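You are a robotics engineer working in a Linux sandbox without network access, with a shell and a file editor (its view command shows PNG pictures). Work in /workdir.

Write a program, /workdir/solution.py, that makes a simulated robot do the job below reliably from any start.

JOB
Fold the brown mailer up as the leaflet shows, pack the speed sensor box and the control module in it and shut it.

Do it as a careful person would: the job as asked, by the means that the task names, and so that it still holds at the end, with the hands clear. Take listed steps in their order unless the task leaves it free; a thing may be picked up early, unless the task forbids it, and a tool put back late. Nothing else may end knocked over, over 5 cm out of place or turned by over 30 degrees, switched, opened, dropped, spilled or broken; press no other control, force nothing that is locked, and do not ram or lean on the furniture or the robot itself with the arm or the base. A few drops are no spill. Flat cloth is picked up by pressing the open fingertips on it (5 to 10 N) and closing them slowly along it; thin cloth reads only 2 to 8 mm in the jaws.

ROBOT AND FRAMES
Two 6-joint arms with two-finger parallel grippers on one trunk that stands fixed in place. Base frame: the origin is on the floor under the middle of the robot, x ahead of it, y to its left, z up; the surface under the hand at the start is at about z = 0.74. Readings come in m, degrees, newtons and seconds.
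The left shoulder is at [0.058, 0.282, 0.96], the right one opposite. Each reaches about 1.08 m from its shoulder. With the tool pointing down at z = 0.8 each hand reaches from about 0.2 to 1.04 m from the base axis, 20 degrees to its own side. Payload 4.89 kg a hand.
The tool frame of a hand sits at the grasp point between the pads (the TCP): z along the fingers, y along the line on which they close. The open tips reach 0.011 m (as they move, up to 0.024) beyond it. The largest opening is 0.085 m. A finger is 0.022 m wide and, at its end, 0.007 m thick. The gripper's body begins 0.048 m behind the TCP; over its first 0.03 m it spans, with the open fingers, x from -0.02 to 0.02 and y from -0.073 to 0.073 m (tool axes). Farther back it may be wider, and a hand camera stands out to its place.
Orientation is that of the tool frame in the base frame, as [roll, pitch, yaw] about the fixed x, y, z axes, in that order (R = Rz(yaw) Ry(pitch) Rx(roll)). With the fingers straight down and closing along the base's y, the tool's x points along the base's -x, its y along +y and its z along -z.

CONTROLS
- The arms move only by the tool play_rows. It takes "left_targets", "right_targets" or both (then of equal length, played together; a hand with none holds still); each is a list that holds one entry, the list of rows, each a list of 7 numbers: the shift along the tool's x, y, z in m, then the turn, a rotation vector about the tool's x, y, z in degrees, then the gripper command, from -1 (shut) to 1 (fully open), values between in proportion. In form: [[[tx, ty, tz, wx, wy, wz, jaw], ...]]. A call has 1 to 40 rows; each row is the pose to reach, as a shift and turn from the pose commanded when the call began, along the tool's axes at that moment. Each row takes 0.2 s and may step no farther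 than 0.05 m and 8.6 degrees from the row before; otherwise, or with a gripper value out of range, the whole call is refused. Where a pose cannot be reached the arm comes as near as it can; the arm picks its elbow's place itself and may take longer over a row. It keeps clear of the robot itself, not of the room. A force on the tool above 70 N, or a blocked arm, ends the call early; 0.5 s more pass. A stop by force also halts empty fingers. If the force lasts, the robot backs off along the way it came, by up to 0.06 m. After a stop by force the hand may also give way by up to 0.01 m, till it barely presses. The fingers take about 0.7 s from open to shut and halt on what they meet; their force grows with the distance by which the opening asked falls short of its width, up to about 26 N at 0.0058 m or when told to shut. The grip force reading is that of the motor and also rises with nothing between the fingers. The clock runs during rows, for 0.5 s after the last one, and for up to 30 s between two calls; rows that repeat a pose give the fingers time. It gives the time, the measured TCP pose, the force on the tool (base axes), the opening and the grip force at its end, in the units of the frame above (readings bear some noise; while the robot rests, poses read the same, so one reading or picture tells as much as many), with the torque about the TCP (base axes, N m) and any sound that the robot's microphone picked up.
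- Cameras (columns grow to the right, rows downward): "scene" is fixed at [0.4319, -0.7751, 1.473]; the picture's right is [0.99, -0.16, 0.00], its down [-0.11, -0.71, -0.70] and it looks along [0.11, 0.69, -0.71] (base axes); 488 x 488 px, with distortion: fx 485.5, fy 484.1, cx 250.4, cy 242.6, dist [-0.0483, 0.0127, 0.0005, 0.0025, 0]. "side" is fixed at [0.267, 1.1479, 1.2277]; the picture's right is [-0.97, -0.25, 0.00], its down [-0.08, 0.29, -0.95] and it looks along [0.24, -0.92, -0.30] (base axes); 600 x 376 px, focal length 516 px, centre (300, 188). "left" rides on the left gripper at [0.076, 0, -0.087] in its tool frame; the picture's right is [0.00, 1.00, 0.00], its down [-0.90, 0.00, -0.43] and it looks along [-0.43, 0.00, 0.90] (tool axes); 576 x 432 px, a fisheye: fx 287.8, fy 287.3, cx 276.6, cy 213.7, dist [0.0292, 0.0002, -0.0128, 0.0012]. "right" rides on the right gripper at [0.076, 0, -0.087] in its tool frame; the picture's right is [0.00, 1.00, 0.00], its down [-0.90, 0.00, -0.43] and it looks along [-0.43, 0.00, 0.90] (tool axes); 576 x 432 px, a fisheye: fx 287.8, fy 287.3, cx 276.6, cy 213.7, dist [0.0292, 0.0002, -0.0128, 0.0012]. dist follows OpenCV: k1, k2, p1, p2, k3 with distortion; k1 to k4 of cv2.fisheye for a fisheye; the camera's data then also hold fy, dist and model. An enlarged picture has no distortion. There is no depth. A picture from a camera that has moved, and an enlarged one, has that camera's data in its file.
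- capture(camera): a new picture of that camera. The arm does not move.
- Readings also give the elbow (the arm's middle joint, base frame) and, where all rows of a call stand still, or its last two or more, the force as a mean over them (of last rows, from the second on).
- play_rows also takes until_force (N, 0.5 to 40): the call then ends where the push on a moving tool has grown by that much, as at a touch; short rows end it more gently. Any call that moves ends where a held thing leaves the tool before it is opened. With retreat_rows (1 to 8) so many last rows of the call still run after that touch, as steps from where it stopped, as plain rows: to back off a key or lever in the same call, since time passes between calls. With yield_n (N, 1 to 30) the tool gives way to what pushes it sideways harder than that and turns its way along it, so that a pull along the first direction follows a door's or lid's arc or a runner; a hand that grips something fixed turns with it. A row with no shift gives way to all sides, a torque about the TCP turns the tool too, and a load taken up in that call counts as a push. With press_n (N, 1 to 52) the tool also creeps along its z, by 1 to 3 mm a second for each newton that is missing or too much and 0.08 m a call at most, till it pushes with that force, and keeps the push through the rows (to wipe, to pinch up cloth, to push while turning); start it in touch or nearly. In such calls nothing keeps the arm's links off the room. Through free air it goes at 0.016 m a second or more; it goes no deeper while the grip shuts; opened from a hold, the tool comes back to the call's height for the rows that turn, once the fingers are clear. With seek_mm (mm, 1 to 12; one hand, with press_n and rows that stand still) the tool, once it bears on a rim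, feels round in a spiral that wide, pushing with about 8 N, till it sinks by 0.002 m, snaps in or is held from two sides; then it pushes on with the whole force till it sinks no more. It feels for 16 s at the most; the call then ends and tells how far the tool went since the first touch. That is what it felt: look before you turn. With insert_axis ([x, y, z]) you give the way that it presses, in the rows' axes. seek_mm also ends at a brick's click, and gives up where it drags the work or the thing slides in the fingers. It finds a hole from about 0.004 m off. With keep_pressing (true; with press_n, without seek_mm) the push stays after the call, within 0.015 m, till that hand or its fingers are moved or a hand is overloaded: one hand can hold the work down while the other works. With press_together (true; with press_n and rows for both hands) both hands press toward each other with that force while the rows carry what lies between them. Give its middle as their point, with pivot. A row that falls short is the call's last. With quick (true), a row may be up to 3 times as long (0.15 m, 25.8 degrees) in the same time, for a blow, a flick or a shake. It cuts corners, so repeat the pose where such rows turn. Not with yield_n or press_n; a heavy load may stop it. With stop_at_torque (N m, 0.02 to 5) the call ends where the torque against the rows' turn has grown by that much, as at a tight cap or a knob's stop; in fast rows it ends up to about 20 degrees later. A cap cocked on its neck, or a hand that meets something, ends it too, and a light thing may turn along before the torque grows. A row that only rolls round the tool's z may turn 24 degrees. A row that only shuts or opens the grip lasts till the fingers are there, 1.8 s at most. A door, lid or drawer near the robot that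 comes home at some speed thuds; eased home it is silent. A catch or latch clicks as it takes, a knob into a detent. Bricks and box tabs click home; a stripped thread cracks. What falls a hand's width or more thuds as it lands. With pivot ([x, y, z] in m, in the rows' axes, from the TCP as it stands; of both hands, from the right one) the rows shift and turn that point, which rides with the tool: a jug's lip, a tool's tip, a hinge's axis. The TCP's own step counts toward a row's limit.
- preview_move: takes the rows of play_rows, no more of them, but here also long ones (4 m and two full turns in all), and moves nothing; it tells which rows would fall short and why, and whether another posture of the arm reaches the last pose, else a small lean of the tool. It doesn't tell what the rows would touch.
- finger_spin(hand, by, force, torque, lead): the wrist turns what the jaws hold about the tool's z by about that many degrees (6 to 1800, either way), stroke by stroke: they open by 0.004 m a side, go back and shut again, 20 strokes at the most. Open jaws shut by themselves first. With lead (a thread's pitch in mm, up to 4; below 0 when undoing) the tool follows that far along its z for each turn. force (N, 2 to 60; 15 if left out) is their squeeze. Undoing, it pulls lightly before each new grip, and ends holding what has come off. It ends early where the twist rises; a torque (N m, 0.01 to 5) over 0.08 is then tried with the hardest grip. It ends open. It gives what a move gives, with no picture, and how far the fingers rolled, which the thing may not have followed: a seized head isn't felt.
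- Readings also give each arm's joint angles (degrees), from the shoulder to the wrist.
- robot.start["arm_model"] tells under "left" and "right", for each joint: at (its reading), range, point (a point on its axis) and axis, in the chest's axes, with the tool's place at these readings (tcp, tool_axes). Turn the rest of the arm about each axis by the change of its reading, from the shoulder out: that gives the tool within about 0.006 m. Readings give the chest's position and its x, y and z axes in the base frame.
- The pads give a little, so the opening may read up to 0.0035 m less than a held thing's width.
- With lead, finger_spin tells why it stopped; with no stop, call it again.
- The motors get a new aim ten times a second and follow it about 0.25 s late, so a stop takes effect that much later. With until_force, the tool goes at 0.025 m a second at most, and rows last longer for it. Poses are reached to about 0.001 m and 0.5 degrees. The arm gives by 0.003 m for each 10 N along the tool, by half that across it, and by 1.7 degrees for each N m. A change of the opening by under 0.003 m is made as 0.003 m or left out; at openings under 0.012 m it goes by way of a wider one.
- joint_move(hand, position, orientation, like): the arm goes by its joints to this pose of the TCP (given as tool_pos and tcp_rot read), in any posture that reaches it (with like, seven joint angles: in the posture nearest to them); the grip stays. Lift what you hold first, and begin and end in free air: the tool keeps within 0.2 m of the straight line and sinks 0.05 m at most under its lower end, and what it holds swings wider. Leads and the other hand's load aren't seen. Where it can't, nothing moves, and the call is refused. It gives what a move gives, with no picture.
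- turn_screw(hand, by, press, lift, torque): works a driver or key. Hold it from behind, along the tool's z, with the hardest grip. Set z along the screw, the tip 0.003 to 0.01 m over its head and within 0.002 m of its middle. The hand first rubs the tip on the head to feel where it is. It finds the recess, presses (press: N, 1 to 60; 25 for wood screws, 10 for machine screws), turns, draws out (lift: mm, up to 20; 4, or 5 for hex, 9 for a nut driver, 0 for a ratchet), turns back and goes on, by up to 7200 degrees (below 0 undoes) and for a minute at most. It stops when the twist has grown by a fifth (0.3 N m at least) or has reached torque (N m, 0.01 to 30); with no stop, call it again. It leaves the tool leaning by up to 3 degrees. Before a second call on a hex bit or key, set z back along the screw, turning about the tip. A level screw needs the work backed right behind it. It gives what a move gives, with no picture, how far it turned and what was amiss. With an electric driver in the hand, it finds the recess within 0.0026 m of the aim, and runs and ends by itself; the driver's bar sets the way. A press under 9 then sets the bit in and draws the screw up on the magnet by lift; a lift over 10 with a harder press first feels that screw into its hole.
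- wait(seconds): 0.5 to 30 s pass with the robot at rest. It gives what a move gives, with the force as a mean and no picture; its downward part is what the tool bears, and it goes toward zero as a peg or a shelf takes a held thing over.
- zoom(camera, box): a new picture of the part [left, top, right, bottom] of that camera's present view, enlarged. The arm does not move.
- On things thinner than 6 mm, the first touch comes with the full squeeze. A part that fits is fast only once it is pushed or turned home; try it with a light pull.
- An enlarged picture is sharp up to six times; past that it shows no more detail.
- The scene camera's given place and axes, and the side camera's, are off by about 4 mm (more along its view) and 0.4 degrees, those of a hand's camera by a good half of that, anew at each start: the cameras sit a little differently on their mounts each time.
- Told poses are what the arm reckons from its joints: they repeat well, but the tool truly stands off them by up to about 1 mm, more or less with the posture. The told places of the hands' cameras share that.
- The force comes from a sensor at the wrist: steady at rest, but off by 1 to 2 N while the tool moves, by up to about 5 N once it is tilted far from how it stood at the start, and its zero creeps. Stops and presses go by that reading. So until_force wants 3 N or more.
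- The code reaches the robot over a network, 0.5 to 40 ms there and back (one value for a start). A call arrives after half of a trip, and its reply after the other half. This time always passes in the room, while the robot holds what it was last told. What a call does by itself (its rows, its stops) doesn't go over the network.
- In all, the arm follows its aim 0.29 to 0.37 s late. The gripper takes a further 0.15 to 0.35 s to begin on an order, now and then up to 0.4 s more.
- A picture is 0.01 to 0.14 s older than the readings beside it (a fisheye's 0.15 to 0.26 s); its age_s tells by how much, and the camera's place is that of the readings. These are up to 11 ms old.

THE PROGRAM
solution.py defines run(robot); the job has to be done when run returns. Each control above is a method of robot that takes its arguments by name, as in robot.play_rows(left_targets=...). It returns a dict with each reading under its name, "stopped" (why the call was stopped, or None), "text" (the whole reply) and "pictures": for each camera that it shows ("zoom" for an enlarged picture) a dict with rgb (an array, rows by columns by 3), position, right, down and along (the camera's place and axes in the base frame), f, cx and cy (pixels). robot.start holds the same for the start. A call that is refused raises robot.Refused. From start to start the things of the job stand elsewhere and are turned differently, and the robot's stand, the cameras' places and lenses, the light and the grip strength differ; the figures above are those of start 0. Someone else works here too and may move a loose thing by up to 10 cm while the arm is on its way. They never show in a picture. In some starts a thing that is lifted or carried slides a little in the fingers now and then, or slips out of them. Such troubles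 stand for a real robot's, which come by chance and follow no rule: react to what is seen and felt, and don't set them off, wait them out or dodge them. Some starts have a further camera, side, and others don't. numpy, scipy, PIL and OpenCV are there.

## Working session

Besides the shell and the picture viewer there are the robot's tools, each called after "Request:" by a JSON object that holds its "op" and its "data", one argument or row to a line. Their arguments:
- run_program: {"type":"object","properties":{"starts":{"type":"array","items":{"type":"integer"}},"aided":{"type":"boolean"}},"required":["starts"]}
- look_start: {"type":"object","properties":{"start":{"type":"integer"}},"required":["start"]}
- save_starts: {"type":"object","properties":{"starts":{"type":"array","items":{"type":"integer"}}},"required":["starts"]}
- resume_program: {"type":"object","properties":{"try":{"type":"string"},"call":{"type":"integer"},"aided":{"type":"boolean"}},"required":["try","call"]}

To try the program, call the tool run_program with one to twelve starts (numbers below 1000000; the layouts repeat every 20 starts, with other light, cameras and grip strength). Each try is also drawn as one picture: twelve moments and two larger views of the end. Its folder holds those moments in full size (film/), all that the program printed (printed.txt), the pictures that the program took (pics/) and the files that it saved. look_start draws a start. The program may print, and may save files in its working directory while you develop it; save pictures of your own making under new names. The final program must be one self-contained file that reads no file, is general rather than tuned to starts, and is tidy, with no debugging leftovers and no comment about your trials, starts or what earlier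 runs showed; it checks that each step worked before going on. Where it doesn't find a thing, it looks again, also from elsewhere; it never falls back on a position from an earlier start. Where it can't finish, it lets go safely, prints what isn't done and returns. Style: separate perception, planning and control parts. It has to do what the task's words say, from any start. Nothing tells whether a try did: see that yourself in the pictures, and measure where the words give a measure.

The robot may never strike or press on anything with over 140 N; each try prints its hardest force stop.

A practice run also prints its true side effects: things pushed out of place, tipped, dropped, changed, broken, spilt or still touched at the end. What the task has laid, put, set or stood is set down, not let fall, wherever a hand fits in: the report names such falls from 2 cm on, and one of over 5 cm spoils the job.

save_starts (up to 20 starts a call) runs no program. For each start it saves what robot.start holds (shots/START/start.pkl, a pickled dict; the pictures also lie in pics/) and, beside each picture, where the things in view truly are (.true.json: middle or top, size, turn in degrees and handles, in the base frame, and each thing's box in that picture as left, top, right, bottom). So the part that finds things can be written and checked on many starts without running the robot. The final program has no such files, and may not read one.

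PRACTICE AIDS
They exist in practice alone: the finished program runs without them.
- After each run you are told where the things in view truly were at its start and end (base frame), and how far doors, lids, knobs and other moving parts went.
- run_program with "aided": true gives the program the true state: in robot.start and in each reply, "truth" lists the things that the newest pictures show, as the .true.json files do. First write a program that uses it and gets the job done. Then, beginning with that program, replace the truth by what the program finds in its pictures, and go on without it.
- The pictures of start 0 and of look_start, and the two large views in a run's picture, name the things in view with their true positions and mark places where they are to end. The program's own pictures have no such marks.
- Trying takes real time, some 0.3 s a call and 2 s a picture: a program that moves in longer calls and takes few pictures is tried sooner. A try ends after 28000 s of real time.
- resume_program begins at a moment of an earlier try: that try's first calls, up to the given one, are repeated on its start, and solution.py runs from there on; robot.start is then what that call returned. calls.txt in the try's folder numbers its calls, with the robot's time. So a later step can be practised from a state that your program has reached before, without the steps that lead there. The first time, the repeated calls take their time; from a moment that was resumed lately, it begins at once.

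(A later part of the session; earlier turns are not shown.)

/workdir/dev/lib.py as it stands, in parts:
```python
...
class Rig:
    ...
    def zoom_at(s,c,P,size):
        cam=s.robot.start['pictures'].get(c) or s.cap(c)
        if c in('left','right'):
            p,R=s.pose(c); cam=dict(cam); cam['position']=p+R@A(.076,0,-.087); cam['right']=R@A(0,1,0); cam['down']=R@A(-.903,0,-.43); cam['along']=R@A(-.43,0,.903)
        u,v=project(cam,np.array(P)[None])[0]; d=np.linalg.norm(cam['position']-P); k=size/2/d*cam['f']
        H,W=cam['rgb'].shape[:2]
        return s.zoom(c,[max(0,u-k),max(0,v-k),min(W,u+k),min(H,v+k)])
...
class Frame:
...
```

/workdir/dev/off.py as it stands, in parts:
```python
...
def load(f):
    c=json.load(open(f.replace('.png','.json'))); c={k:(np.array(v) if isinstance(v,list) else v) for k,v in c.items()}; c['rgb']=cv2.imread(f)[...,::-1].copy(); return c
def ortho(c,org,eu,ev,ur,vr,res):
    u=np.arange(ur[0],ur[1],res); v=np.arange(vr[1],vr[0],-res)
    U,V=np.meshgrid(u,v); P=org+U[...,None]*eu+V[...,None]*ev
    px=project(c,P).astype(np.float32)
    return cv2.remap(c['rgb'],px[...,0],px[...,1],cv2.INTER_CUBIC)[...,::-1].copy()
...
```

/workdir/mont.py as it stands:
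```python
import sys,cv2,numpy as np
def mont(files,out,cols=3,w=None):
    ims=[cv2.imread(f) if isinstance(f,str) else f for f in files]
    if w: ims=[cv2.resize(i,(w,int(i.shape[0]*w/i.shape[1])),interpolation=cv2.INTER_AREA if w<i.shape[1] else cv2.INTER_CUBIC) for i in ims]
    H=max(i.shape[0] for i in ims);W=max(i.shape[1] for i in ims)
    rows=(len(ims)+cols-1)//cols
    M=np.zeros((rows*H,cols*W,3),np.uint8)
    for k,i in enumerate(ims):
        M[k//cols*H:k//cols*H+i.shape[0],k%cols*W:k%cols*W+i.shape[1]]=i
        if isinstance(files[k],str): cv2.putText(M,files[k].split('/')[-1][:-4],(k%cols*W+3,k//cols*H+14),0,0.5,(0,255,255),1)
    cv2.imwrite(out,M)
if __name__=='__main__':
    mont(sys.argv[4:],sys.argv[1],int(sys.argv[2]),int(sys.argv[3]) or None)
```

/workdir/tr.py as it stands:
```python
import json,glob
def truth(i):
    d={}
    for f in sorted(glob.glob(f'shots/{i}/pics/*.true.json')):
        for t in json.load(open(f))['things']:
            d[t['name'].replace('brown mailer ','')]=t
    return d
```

View /workdir/v/a.png

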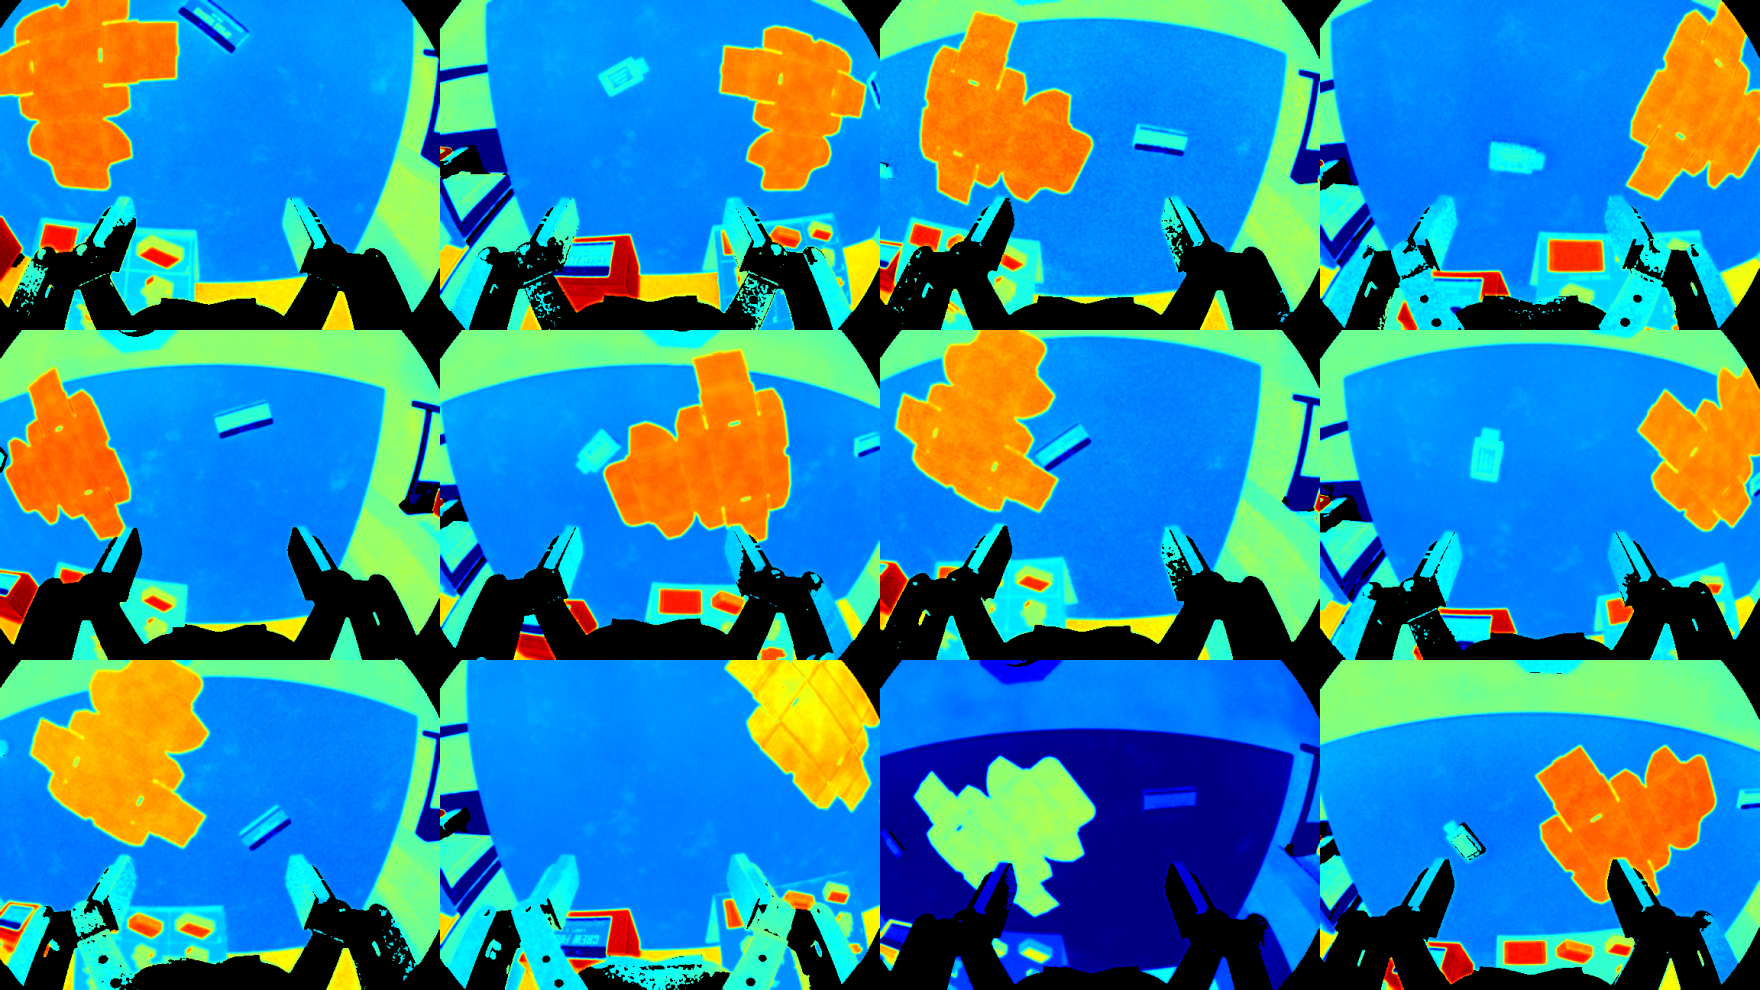

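```bash
cd /workdir && cat > dev/t2.py <<'E'
from off import *
sys.path.insert(0,'/workdir'); import os; os.chdir('/workdir')
from tr import truth
from mont import mont
ims=[]
for n,h in(('speed sensor box','left'),('control module','right')):
  for i in (0,1,3,6,12,13,17,18):
    t=truth(i)[n]; c=load(f'shots/{i}/pics/000_{h}.png'); M=Frame([*t['centre'][:2],.758],t['yaw'])
    ims.append(ortho(c,M.o,M.R[:,0],M.R[:,1],(-.075,.075),(-.05,.05),.0004))
mont(ims,'v/a.png',4,0)
E
cd dev && python3 t2.py
```

```text
(no output)
```

View /workdir/v/a.png

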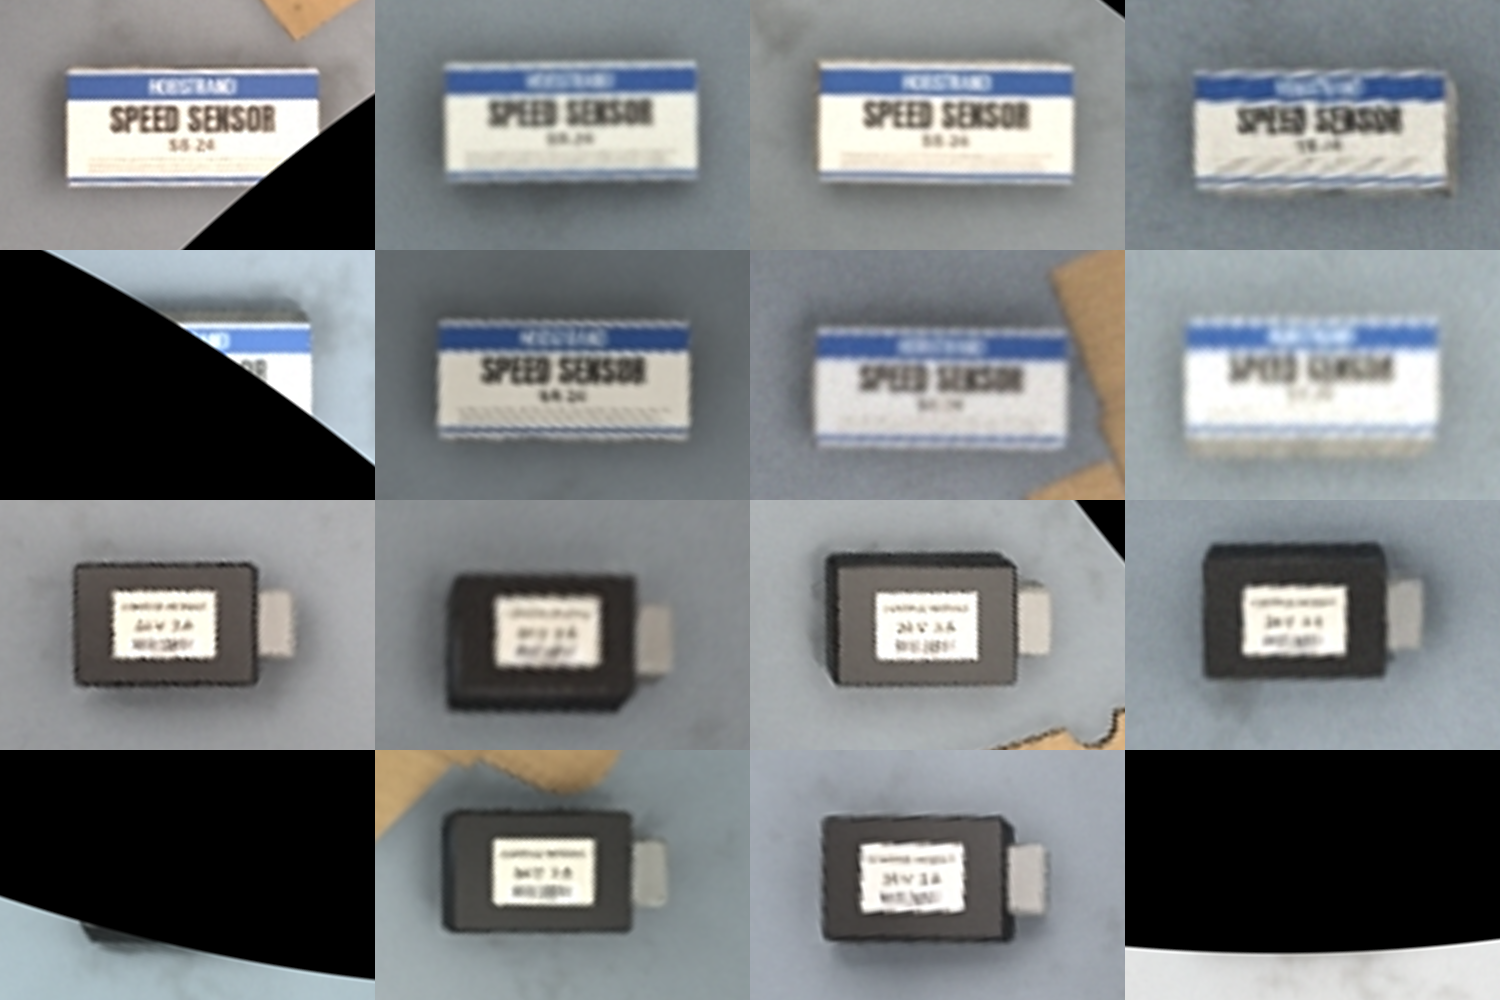

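```bash
mkdir -p /workdir/src && cd /workdir/src && cat > head.py <<'E'
"""Fold the brown mailer, pack the speed sensor box and the control module in it, and shut it.

Lengths are in mm and angles in degrees. The mailer's own frame has its origin on the table under
the middle of the base panel, u toward its right side wall, v toward the lid and z up.
A pose is (TCP, tool axes, opening of the fingers).

Parts: geometry, perception, planning, control, and the job that ties them together.
"""
from collections import namedtuple

import cv2
import numpy as np
from scipy.spatial.transform import Rotation

# ======================================================================================
# Geometry
# ======================================================================================

HANDS = ('left', 'right')
SIDE = {'left': -1, 'right': 1}
OTHER = {'left': 'right', 'right': 'left'}
TABLE_HEIGHT = 740.0
CARD = 3.0
WIDE_OPEN = 85.0

Pose = namedtuple('Pose', 'at axes gap')


def vec(*values):
    return np.array(values, float)


UP = vec(0, 0, 1)


def cos(degrees):
    return np.cos(np.radians(degrees))


def sin(degrees):
    return np.sin(np.radians(degrees))


def wrapped(degrees, period=360):
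    return (degrees + period / 2) % period - period / 2


def rotation(*degrees):
    """The matrix of a rotation vector."""
    return cv2.Rodrigues(np.radians(vec(*degrees)))[0]


def steps(start, end, size):
    return np.linspace(start, end, int(abs(end - start) / size) + 2)


class Frame:
    """A level frame on the table."""

    def __init__(self, origin, yaw):
        self.origin, self.yaw = np.array(origin, float), wrapped(yaw)
        self.axes = rotation(0, 0, yaw)

    def to_base(self, points):
        return np.asarray(points) @ self.axes.T + self.origin

    def from_base(self, points):
        return (np.asarray(points) - self.origin) @ self.axes


def panel_table():
    """The die-cut blank, flat. For each panel: parent, a point on its crease, outward direction, outline."""
    def both_halves(half):
        return half + [(-u, v) for u, v in reversed(half)]

    corner = [(52.5 + 20 * cos(a), 245 + 20 * sin(a)) for a in range(0, 91, 30)]
    notch = [(11 * cos(a), -111 + 11 * sin(a)) for a in range(0, 90, 30)]
    ear = [(85, 54.5), (128, 54.5), (132, 58), (132, 93), (107, 108), (85, 109.5)]
    wing = [(77, 115), (88, 117.5), (98, 124), (108, 133), (118, 144), (128, 157), (128, 187), (77, 205)]
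    table = {
        'base': (None, (0, 0), (0, 1), both_halves([(88, -51.5), (88, 51.5)])),
        'front': ('base', (0, -51.5), (0, -1), both_halves([(85, -51.5), (85, -111)] + notch)),
        'back': ('base', (0, 51.5), (0, 1), both_halves([(85, 51.5), (85, 111.3)])),
        'lid': ('back', (0, 111.3), (0, 1), both_halves([(77, 111.3), (77, 211.3)])),
        'tuck': ('lid', (0, 211.3), (0, 1), both_halves([(72.5, 211.3)] + corner)),
    }
    for side, s in SIDE.items():
        for name, parent, point, outline in (
                ('outer', 'base', (88, 0), [(88, -52.7), (148.3, -52.7), (148.3, 52.7), (88, 52.7)]),
                ('top', f'{side} outer', (148.3, 0), [(148.3, -49), (155, -49), (155, 49), (148.3, 49)]),
                ('inner', f'{side} top', (155, 0), [(155, -49), (213, -45.7), (213, 45.7), (155, 49)]),
                ('front ear', 'front', (85, -51.5), [(u, -v) for u, v in ear]),
                ('back ear', 'back', (85, 51.5), ear),
                ('wing', 'lid', (77, 111.3), wing)):
            table[f'{side} {name}'] = parent, (s * point[0], point[1]), (s, 0), [(s * u, v) for u, v in outline]
    return table


PANELS = panel_table()
TRAY = {name: 90 for name in PANELS if name not in ('base', 'lid', 'tuck', 'left wing', 'right wing')}


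def fold(angles):
    """For each panel, the turn and the shift that take its flat points (mid-card) to where they are."""
    placed = {'base': (np.eye(3), UP * CARD / 2)}
    for name, (parent, point, out, _) in PANELS.items():
        if parent:
            turn, shift = placed[parent]
            angle, pivot = angles.get(name, 0.0), vec(*point, 0)
            own = rotation(out[1] * angle, -out[0] * angle, 0)
            placed[name] = turn @ own, shift + turn @ (pivot - own @ pivot)
    return placed


def crease(angles, name):
    """A panel's point on its crease, its outward direction and the normal of its inner face."""
    turn, shift = fold(angles)[name]
    _, point, out, _ = PANELS[name]
    return shift + turn @ vec(*point, 0), turn @ vec(*out, 0), turn[:, 2]


def tip_reach(gap):
    """How far the fingertips lie beyond the TCP at this opening."""
    return np.sqrt(57.1 ** 2 - (gap / 2 - 5) ** 2) - 32.9


def tip_points(gap, fingers=(-1, 1)):
    """The outline of the fingers' rounded ends, in the tool frame."""
    end, points = tip_reach(gap), []
    for finger in fingers:
        for s in (-1, 1):
            for a in range(0, 91, 15):
                x, z = 6.5 + 4.5 * cos(a), end - 4.5 + 4.5 * sin(a)
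                points += [(s * x, finger * (gap / 2 + depth), z) for depth in (0, 7)]
            points += [(s * 7, finger * (gap / 2 + 11), end - 6), (s * 7, finger * (gap / 2 + 12.5), end - 10)]
    return np.array(points)


# An item's top is drawn as patches (x0, y0, x1, y1, colour as a share of the table's red, green and blue).
Item = namedtuple('Item', 'name length width height patches')
WHITE, BLUE, PRINT, DARK, GREY = (1.5, 1.4, 1.3), (.5, .7, 1.2), (.95, .9, .85), (.5, .47, .44), (1.2, 1.12, 1.05)
ITEMS = (
    Item('speed sensor box', 100, 46, 18, (
        (-50, -23, 50, 23, WHITE), (-50, 11, 50, 21.5, BLUE), (-50, -21.5, 50, -19.5, BLUE), (-33, -2, 33, 9, PRINT))),
    Item('control module', 89, 50, 18, (
        (-44.5, -25, 29, 25, DARK), (-29, -14, 13, 14, WHITE), (29, -13, 44.5, 13, GREY))),
)
E
cat > see.py <<'E'


# ======================================================================================
# Perception
# ======================================================================================

Mailer = namedtuple('Mailer', 'frame angles')
CARD_TINT = 0.40


def hand_spheres(pose, with_body):
    """Spheres (centre, radius) that cover a gripper."""
    spheres = [((0, s * (pose.gap / 2 + 6), z), 15) for s in (-1, 1) for z in steps(tip_reach(pose.gap) - 8, -30, 10)]
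    spheres += [((0, s * y, -50), 24) for s in (-1, 1) for y in (0, 30, 55)]
    if with_body:
        spheres += [((0, 0, z), 60) for z in range(-80, -300, -40)] + [((80, 0, -100), 32)]
    return [(pose.at + pose.axes @ vec(*centre), radius) for centre, radius in spheres]


class View:
    """A picture from a hand's fisheye, with its colours measured against the table's.

    tint is log(red / blue): 0 on the table, a little more on the floor, most on card.
    evidence is 1 on card, -1 where there is none, and 0 where a hand or darkness hides the answer.
    """

    def __init__(self, hand, picture, hand_poses, mount):
        self.hand, self.mount = hand, mount
        self.place = 1000 * vec(*picture['position'])
        self.axes = Rotation.from_matrix([picture[k] for k in ('right', 'down', 'along')]).as_matrix()
        self.focal, self.centre = vec(picture['f'], picture['fy']), vec(picture['cx'], picture['cy'])
        self.distortion = np.r_[picture['dist'][::-1], 1]
        colour = cv2.GaussianBlur(picture['rgb'].astype(np.float32), (0, 0), 0.7) + 4
        tint = np.log(colour[..., 0] / colour[..., 2])
        clear = self.clear_of(hand_poses, tint.shape)
        lit = clear & (colour.mean(2) > 60)
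        table = lit & (abs(tint - np.percentile(tint[lit], 20)) < 0.04)
        self.colour = colour / np.median(colour[table], 0)
        self.tint = tint - np.median(tint[table])
        self.seen = (clear & (self.colour.mean(2) > 0.2)).astype(np.float32)
        self.evidence = np.clip((self.tint - CARD_TINT) / 0.08, -1, 1) * self.seen

    def clear_of(self, hand_poses, shape):
        clear = np.ones(shape, np.uint8)
        for hand, pose in hand_poses.items():
            for centre, radius in hand_spheres(pose, hand != self.hand):
                ray = centre - self.place
                if ray @ self.axes[2] > 0:
                    size = self.focal[0] * np.arcsin(min(1, radius / np.linalg.norm(ray)))
                    cv2.circle(clear, [int(c) for c in self.project(centre)], int(size) + 3, 0, -1)
        return clear > 0

    def project(self, points, mount=None):
        """Pixels of base-frame points. mount is how the camera sits off its told place: a shift and a turn."""
        mount = self.mount if mount is None else mount
        rays = ((points - self.place) @ self.axes.T - mount[:3]) @ rotation(*mount[3:])
        radius = np.hypot(rays[..., 0], rays[..., 1]) + 1e-9
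        angle = np.minimum(np.arctan2(radius, rays[..., 2]), 1.5)
        return rays[..., :2] * (angle * np.polyval(self.distortion, angle ** 2) / radius)[..., None] * self.focal + self.centre

    def from_above(self, layer, centre, reach, cell):
        """A layer of the picture laid on the level plane through centre: columns along x, rows along y."""
        ticks = np.arange(-round(reach / cell), round(reach / cell) + 1) * cell
        x, y = np.meshgrid(ticks, ticks)
        return sample(layer, self.project(centre + np.stack([x, y, 0 * x], -1)))


def sample(layer, pixels):
    pixels = pixels.astype(np.float32)
    return cv2.remap(layer, pixels[..., 0], pixels[..., 1], cv2.INTER_LINEAR)


def fill_hull(canvas, points, value=1):
    cv2.fillConvexPoly(canvas, cv2.convexHull(np.round(points.reshape(-1, 2) * 8).astype(np.int32)), value, shift=3)


def best_match(plan, centre, cell, pattern, yaws, method):
    """The best score of a pattern on a plan around centre, and the frame of the pattern's middle there."""
    size, best = len(plan), (-np.inf, None)
    for yaw in yaws:
        turn = cv2.getRotationMatrix2D(((size - 1) / 2, (size - 1) / 2), float(yaw), 1)
        scores = cv2.matchTemplate(cv2.warpAffine(plan, turn, (size, size)), pattern, method)
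        _, score, _, peak = cv2.minMaxLoc(scores)
        if score > best[0]:
            offset = (vec(*peak) - (vec(*scores.shape[::-1]) - 1) / 2) * cell
            best = score, Frame(Frame(centre, yaw).to_base(vec(*offset, 0)), yaw)
    return best


def find_table_edge(views, height):
    """The x of the table's front edge, or None."""
    centre, reach, cell, found = vec(400, 0, height), 450, 2, []
    for view in views:
        tint, seen = (view.from_above(layer, centre, reach, cell) for layer in (view.tint, view.seen))
        table = (seen > 0.99) & (abs(tint) < 0.13)
        floor = (seen > 0.99) & (tint > 0.15) & (tint < CARD_TINT)
        for table_row, floor_row in zip(table, floor):
            starts = np.flatnonzero(np.convolve(table_row, np.ones(20), 'valid') == 20)
            if len(starts) and starts[0] > 12 and floor_row[starts[0] - 12:starts[0] - 2].all():
                found.append(centre[0] - reach + (starts[0] - 0.5) * cell)
    return float(np.median(found)) if len(found) > 50 else None


def item_pattern(item, cell):
    half = np.ceil(vec(item.length / 2 + 6, item.width / 2 + 6) / cell).astype(int)
    fine = np.full(((2 * half[1] + 1) * 4, (2 * half[0] + 1) * 4, 3), 0.92, np.float32)
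    for *corners, colour in item.patches:
        (x0, y0), (x1, y1) = np.round((np.reshape(corners, (2, 2)) / cell + half + 0.5) * 4).astype(int)
        fine[y0:y1, x0:x1] = colour
    return cv2.GaussianBlur(cv2.resize(fine, None, fx=0.25, fy=0.25, interpolation=cv2.INTER_AREA) - 1, (0, 0), 0.8)


def find_item(item, views, near, reach):
    """The frame of the middle of an item's top, sought around near and at its height; None if it is not there."""
    best = (0.6, None)
    for view in views:
        layer = (view.colour - 1) * (view.seen * (view.evidence < 0))[..., None]
        frame, yaws = Frame(near, 0), range(0, 360, 10)
        for cell, span, finer in ((3, reach + 65, steps(-8, 8, 2)), (1, 75, steps(-1.5, 1.5, 0.6)), (1, 70, None)):
            plan = view.from_above(layer, frame.origin, span, cell)
            plan += np.random.default_rng(0).normal(0, 0.03, plan.shape).astype(np.float32)
            score, frame = best_match(plan, frame.origin, cell, item_pattern(item, cell), yaws, cv2.TM_CCOEFF_NORMED)
            yaws = None if finer is None else frame.yaw + finer
        if score > best[0]:
            best = score, frame
    return best[1]


def is_bare_table(views, centre, reach):
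    for view in views:
        tint, seen = (view.from_above(layer, centre, reach, 4) for layer in (view.tint, view.seen))
        if ((seen > 0.99) & (abs(tint) < 0.1)).mean() > 0.97:
            return True
    return False


def outline_samples():
    """Points along the outline of each panel on both faces of the card, and whose neighbours they are."""
    flat, following = {}, []
    for name, (_, _, _, outline) in PANELS.items():
        corners = np.array(outline, float)
        rim = np.vstack([np.linspace(a, b, int(np.linalg.norm(b - a) / 6) + 1, endpoint=False)
                         for a, b in zip(corners, np.roll(corners, -1, 0))])
        flat[name] = np.stack([np.c_[rim, np.full(len(rim), z)] for z in (-CARD / 2, CARD / 2)], 1)
        following += list(len(following) + np.roll(np.arange(len(rim)), -1))
    return flat, np.array(following)


RIMS, FOLLOWING = outline_samples()
RIM_ENDS = np.cumsum([len(rim) for rim in RIMS.values()])[:-1]


def rim_points(mailer):
    """The outline samples in the base frame: sample, face, coordinate."""
    placed = fold(mailer.angles)
    return mailer.frame.to_base(np.vstack([rim @ placed[name][0].T + placed[name][1] for name, rim in RIMS.items()]))


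def silhouette(pixels, shape):
    mask = np.zeros(shape, np.float32)
    for panel in np.split(pixels, RIM_ENDS):
        fill_hull(mask, panel)
    return mask


def overlap(mailer, views):
    points = rim_points(mailer)
    return sum((silhouette(view.project(points), view.tint.shape) * view.evidence).sum() for view in views)


def misfit(mailer, views):
    """The share of the mailer's area in the pictures that disagrees with this model of it."""
    points, wrong, area = rim_points(mailer), 0, 1e-6
    for view in views:
        mask = silhouette(view.project(points), view.tint.shape)
        core, near, around = (change(mask, np.ones((size, size), np.uint8))
                              for change, size in ((cv2.erode, 5), (cv2.dilate, 5), (cv2.dilate, 31)))
        wrong += (core * (view.evidence < -0.5)).sum() + ((around - near) * (view.evidence > 0.5)).sum()
        area += (mask * view.seen).sum()
    return wrong / area if area > 2000 else 1.0


def search_mailer(mailer, views, reach, yaws):
    """The mailer moved to where its outline best covers the card that is seen within reach."""
    cell, half = 5, 70
    centre, best = mailer.frame.origin, []
    points = rim_points(mailer)
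    groups = [[view] for view in views] if mailer.angles else [views]
    for group in groups:
        eye = group[0].place
        cast = eye + (points - eye) * ((eye[2] - centre[2]) / (eye[2] - points[..., 2]))[..., None]
        mask = silhouette(mailer.frame.from_base(cast)[..., :2] / cell + half, (2 * half + 1,) * 2)
        pattern = 2 * mask - cv2.dilate(mask, np.ones((13, 13), np.uint8))
        plan = sum(view.from_above(view.evidence, centre, reach + half * cell, cell) for view in group)
        _, frame = best_match(np.clip(plan, -1, 1), centre, cell, pattern, mailer.frame.yaw + yaws, cv2.TM_CCORR)
        best.append(Mailer(frame, mailer.angles))
    return max(best, key=lambda found: overlap(found, views))


def scan_creases(mailer, views, spans):
    """Each crease in turn is set to the angle in its span that covers the most card; ties keep the old angle."""
    for name, (low, high) in spans.items():
        old = mailer.angles.get(name, 0.0)
        options = [Mailer(mailer.frame, {**mailer.angles, name: a}) for a in (old, *steps(low, high, 6))]
        mailer = max(options, key=lambda option: overlap(option, views) - abs(option.angles[name] - old))
    return mailer


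def outline_edges(view, points, reach):
    """For the samples on the model's silhouette: sample, face, outward normal and the card's edge in the picture."""
    pixels = view.project(points)
    mask = silhouette(pixels, view.tint.shape)
    middle = pixels.mean(1)
    along = middle[FOLLOWING] - middle[np.argsort(FOLLOWING)]
    across = along[:, ::-1] * (1, -1) / (np.linalg.norm(along, axis=1, keepdims=True) + 1e-9)
    index, normal = np.tile(np.arange(len(pixels)), 2), np.vstack([across, -across])
    face = np.einsum('nfc,nc->nf', pixels[index], normal).argmax(1)
    start = pixels[index, face]

    def profile(layer, offsets):
        return sample(layer, start[:, None] + normal[:, None] * offsets[:, None])

    usable = (profile(mask, vec(2, 3.5, 5)).max(1) < 0.1) & (np.linalg.norm(along[index], axis=1) > 2.5)
    offsets = np.arange(-reach - 2, reach + 2.1, 0.5)
    tint, seen = profile(view.tint, offsets), profile(view.seen, offsets) > 0.99
    inside, outside = tint[:, :-8], tint[:, 8:]
    is_edge = (inside > CARD_TINT) & (outside < CARD_TINT) & (inside - outside > 0.15) & seen[:, :-8] & seen[:, 8:]
    drop = np.where(is_edge, tint[:, 3:-5] - tint[:, 5:-3], -1) - 0.003 * abs(offsets[4:-4])
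    rows, peak = np.arange(len(index)), drop.argmax(1)
    window = tint[rows[:, None], peak[:, None] + np.arange(9)]
    share = (window - window[:, -1:]) / np.maximum(window[:, :1] - window[:, -1:], 0.1)
    distance = offsets[peak] + 0.5 * (np.clip(share, 0, 1).sum(1) - 0.5)
    keep = usable & is_edge[rows, peak]
    return index[keep], face[keep], normal[keep], (start + normal * distance[:, None])[keep]


def fit_mailer(mailer, views, creases=(), mounts=None):
    """Place, turn and the named creases fitted to the card's edges. Given mounts are fitted too, in place."""
    hands = sorted(mounts or ())
    start = np.r_[mailer.frame.origin[:2], mailer.frame.yaw, [mailer.angles.get(name, 0.0) for name in creases],
                  np.zeros(6 * len(hands))]
    spread = np.r_[30, 30, 10, [4] * len(creases), [0.7, 0.7, 1, 0.1, 0.1, 0.1] * len(hands)]

    def unpack(x):
        frame = Frame(vec(*x[:2], mailer.frame.origin[2]), x[2])
        return (Mailer(frame, {**mailer.angles, **dict(zip(creases, x[3:]))}),
                dict(zip(hands, x[3 + len(creases):].reshape(-1, 6))))

    def residuals(x, edges):
        model, offsets = unpack(x)
        points = rim_points(model)
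        return np.concatenate([((view.project(points[index, face], offsets.get(view.hand)) - target) * normal).sum(1)
                               for view, (index, face, normal, target) in zip(views, edges)])

    x = start.copy()
    for reach in (12, 10, 7, 5, 3, 3):
        points = rim_points(unpack(x)[0])
        edges = [outline_edges(view, points, reach) for view in views]
        misses = residuals(x, edges)
        slope = np.transpose([(residuals(x + nudge, edges) - misses) / 0.01 for nudge in 0.01 * np.eye(len(x))])
        change = np.zeros(len(x))
        for _ in range(5):
            weighted = slope.T / (1 + ((misses + slope @ change) / (reach / 4)) ** 2)
            change = np.linalg.solve(weighted @ slope + np.diag(spread ** -2), (start - x) / spread ** 2 - weighted @ misses)
        x += change
        for hand, offset in unpack(x)[1].items():
            mounts[hand][:] = offset
    return unpack(x)[0]
E
cd /workdir && cat > dev/offv.py <<'E'
import sys,json,pickle,os,time; os.chdir('/workdir'); sys.path.insert(0,'/workdir')
for f in('head','see'): exec(open(f'src/{f}.py').read())
from tr import truth
from mont import mont
np.set_printoptions(precision=2,suppress=True,linewidth=170)
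def rpose(r,h): return Pose(1000*vec(*r[h+'_tool_pos']),Rotation.from_euler('xyz',r[h+'_tcp_rot'],degrees=True).as_matrix(),1000*r[h+'_gripper_width'])
def overlay(view,m,box=None,k=2):
    im=np.clip(view.colour*150,0,255).astype(np.uint8)[...,::-1]; im=(im*(0.5+0.5*view.seen[...,None])).astype(np.uint8); im=cv2.resize(im,None,fx=k,fy=k,interpolation=cv2.INTER_CUBIC)
    P=rim_points(m); px=view.project(P)
    for p in np.split(px.mean(1),RIM_ENDS): cv2.polylines(im,[np.round(((p+.5)*k-.5)*8).astype(np.int32)],True,(0,255,0),1,cv2.LINE_AA,3)
    for t in outline_edges(view,P,3)[3]: cv2.circle(im,tuple(np.round((t+.5)*k-.5).astype(int)),1,(0,0,255),-1)
    return im
E
cat > dev/t2.py <<'E'
exec(open('/workdir/dev/offv.py').read())
ims=[]
for i in range(20):
    s=pickle.load(open(f'shots/{i}/start.pkl','rb')); T=truth(i); t0=time.time()
    V=[View(h,s['pictures'][h],{k:rpose(s,k) for k in HANDS},np.zeros(6)) for h in HANDS]
    m=search_mailer(Mailer(Frame([550,0,740],0),{}),V,250,np.arange(0,360,4)); m=fit_mailer(m,V); t=T['brown mailer']
    o=f"{i} {m.frame.origin[:2]-1000*vec(*t['centre'][:2])} {wrapped(m.frame.yaw-t['yaw']):.1f} mis {misfit(m,V):.3f} edge {find_table_edge(V,740)}"
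    for it in ITEMS:
        f=find_item(it,V,vec(550,0,758),550); t=T[it.name]
        o+=' | '+(f"{f.origin[:2]-1000*vec(*t['centre'][:2])} {wrapped(f.yaw-t['yaw']):.1f}" if f else 'none')
    print(o,round(time.time()-t0,1))
    if i in(0,13): ims+=[overlay(v,m) for v in V]
mont(ims,'v/a.png',2,900)
E
python3 dev/t2.py
```

```text
0 [-1.31 -2.7 ] -0.3 mis 0.003 edge None | [-1.64 -0.86] 0.4 | [ 0.74 -1.4 ] -0.2 3.0
1 [-1.96 -1.88] 0.3 mis 0.002 edge 409.0 | [-4.06  1.15] 0.6 | [-3.1  -2.33] -1.9 3.0
2 [2.27 0.43] 0.1 mis 0.004 edge 363.0 | [ 0.98 -2.  ] 0.1 | [ -2.97 -13.84] -178.8 3.0
3 [-3.62 -1.28] -0.1 mis 0.006 edge None | [-3.16  1.34] -0.7 | [-2.72  0.86] 0.2 2.9
4 [ 0.86 -3.91] -0.5 mis 0.003 edge None | [ 0.37 -2.41] -0.1 | [-0.15 -3.97] 0.4 2.9
5 [1.07 3.23] -0.3 mis 0.002 edge 317.0 | [1.35 1.86] -0.4 | [-1.33 -1.67] 0.6 2.9
6 [-1.92 -2.7 ] 0.3 mis 0.005 edge 459.0 | [-2.27 -2.91] 0.2 | [-2.58  1.24] 0.7 2.8
7 [-3.88 -2.63] 0.1 mis 0.004 edge 355.0 | [-5.08 -1.  ] 0.1 | [-2.08 -2.29] -0.7 2.9
8 [-3.45 -1.07] 0.2 mis 0.003 edge 311.0 | [-0.66 -4.34] -0.7 | [-1.63 -0.33] -0.3 2.9
9 [-0.09 -0.06] -0.4 mis 0.003 edge None | [ 427.86 -586.56] 120.4 | [0.87 0.86] -0.7 3.0
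10 [0.2  0.34] -0.4 mis 0.007 edge None | [ 2.73 -1.7 ] 0.1 | [3.49 8.7 ] 2.3 3.1
11 [ 0.6  -1.33] 0.2 mis 0.006 edge None | [ 1.95 -2.  ] -0.2 | none 3.1
12 [-2.6   1.04] 0.1 mis 0.005 edge None | [-0.35  2.47] -0.7 | none 2.9
13 [-0.67 -1.52] 0.2 mis 0.004 edge 411.0 | [-1.5  -1.11] -0.2 | [1.07 1.67] 0.2 3.0
14 [-1.6   0.88] -0.0 mis 0.005 edge None | [-0.04  0.76] -0.3 | [-13.2  -10.58] -179.9 3.0
15 [ 3.3  -1.93] -0.0 mis 0.003 edge None | [ 4.35 -4.95] 0.3 | [5.7  0.41] 1.3 3.0
16 [-1.77  0.88] -0.2 mis 0.003 edge 313.0 | [-1.74  0.34] -0.1 | [-4.3   0.73] 0.1 3.1
17 [-2.89 -3.39] -0.3 mis 0.005 edge 461.0 | [-3.75 -3.79] -0.3 | [1.68 0.47] 0.6 3.1
18 [ 1.05 -1.03] 0.4 mis 0.014 edge 411.0 | [-1.11 -0.44] -0.1 | none 3.3
19 [-0.64 -2.67] -0.2 mis 0.002 edge 457.0 | [1.57 0.35] 0.1 | [-0.73 -4.14] -0.3 3.0
```

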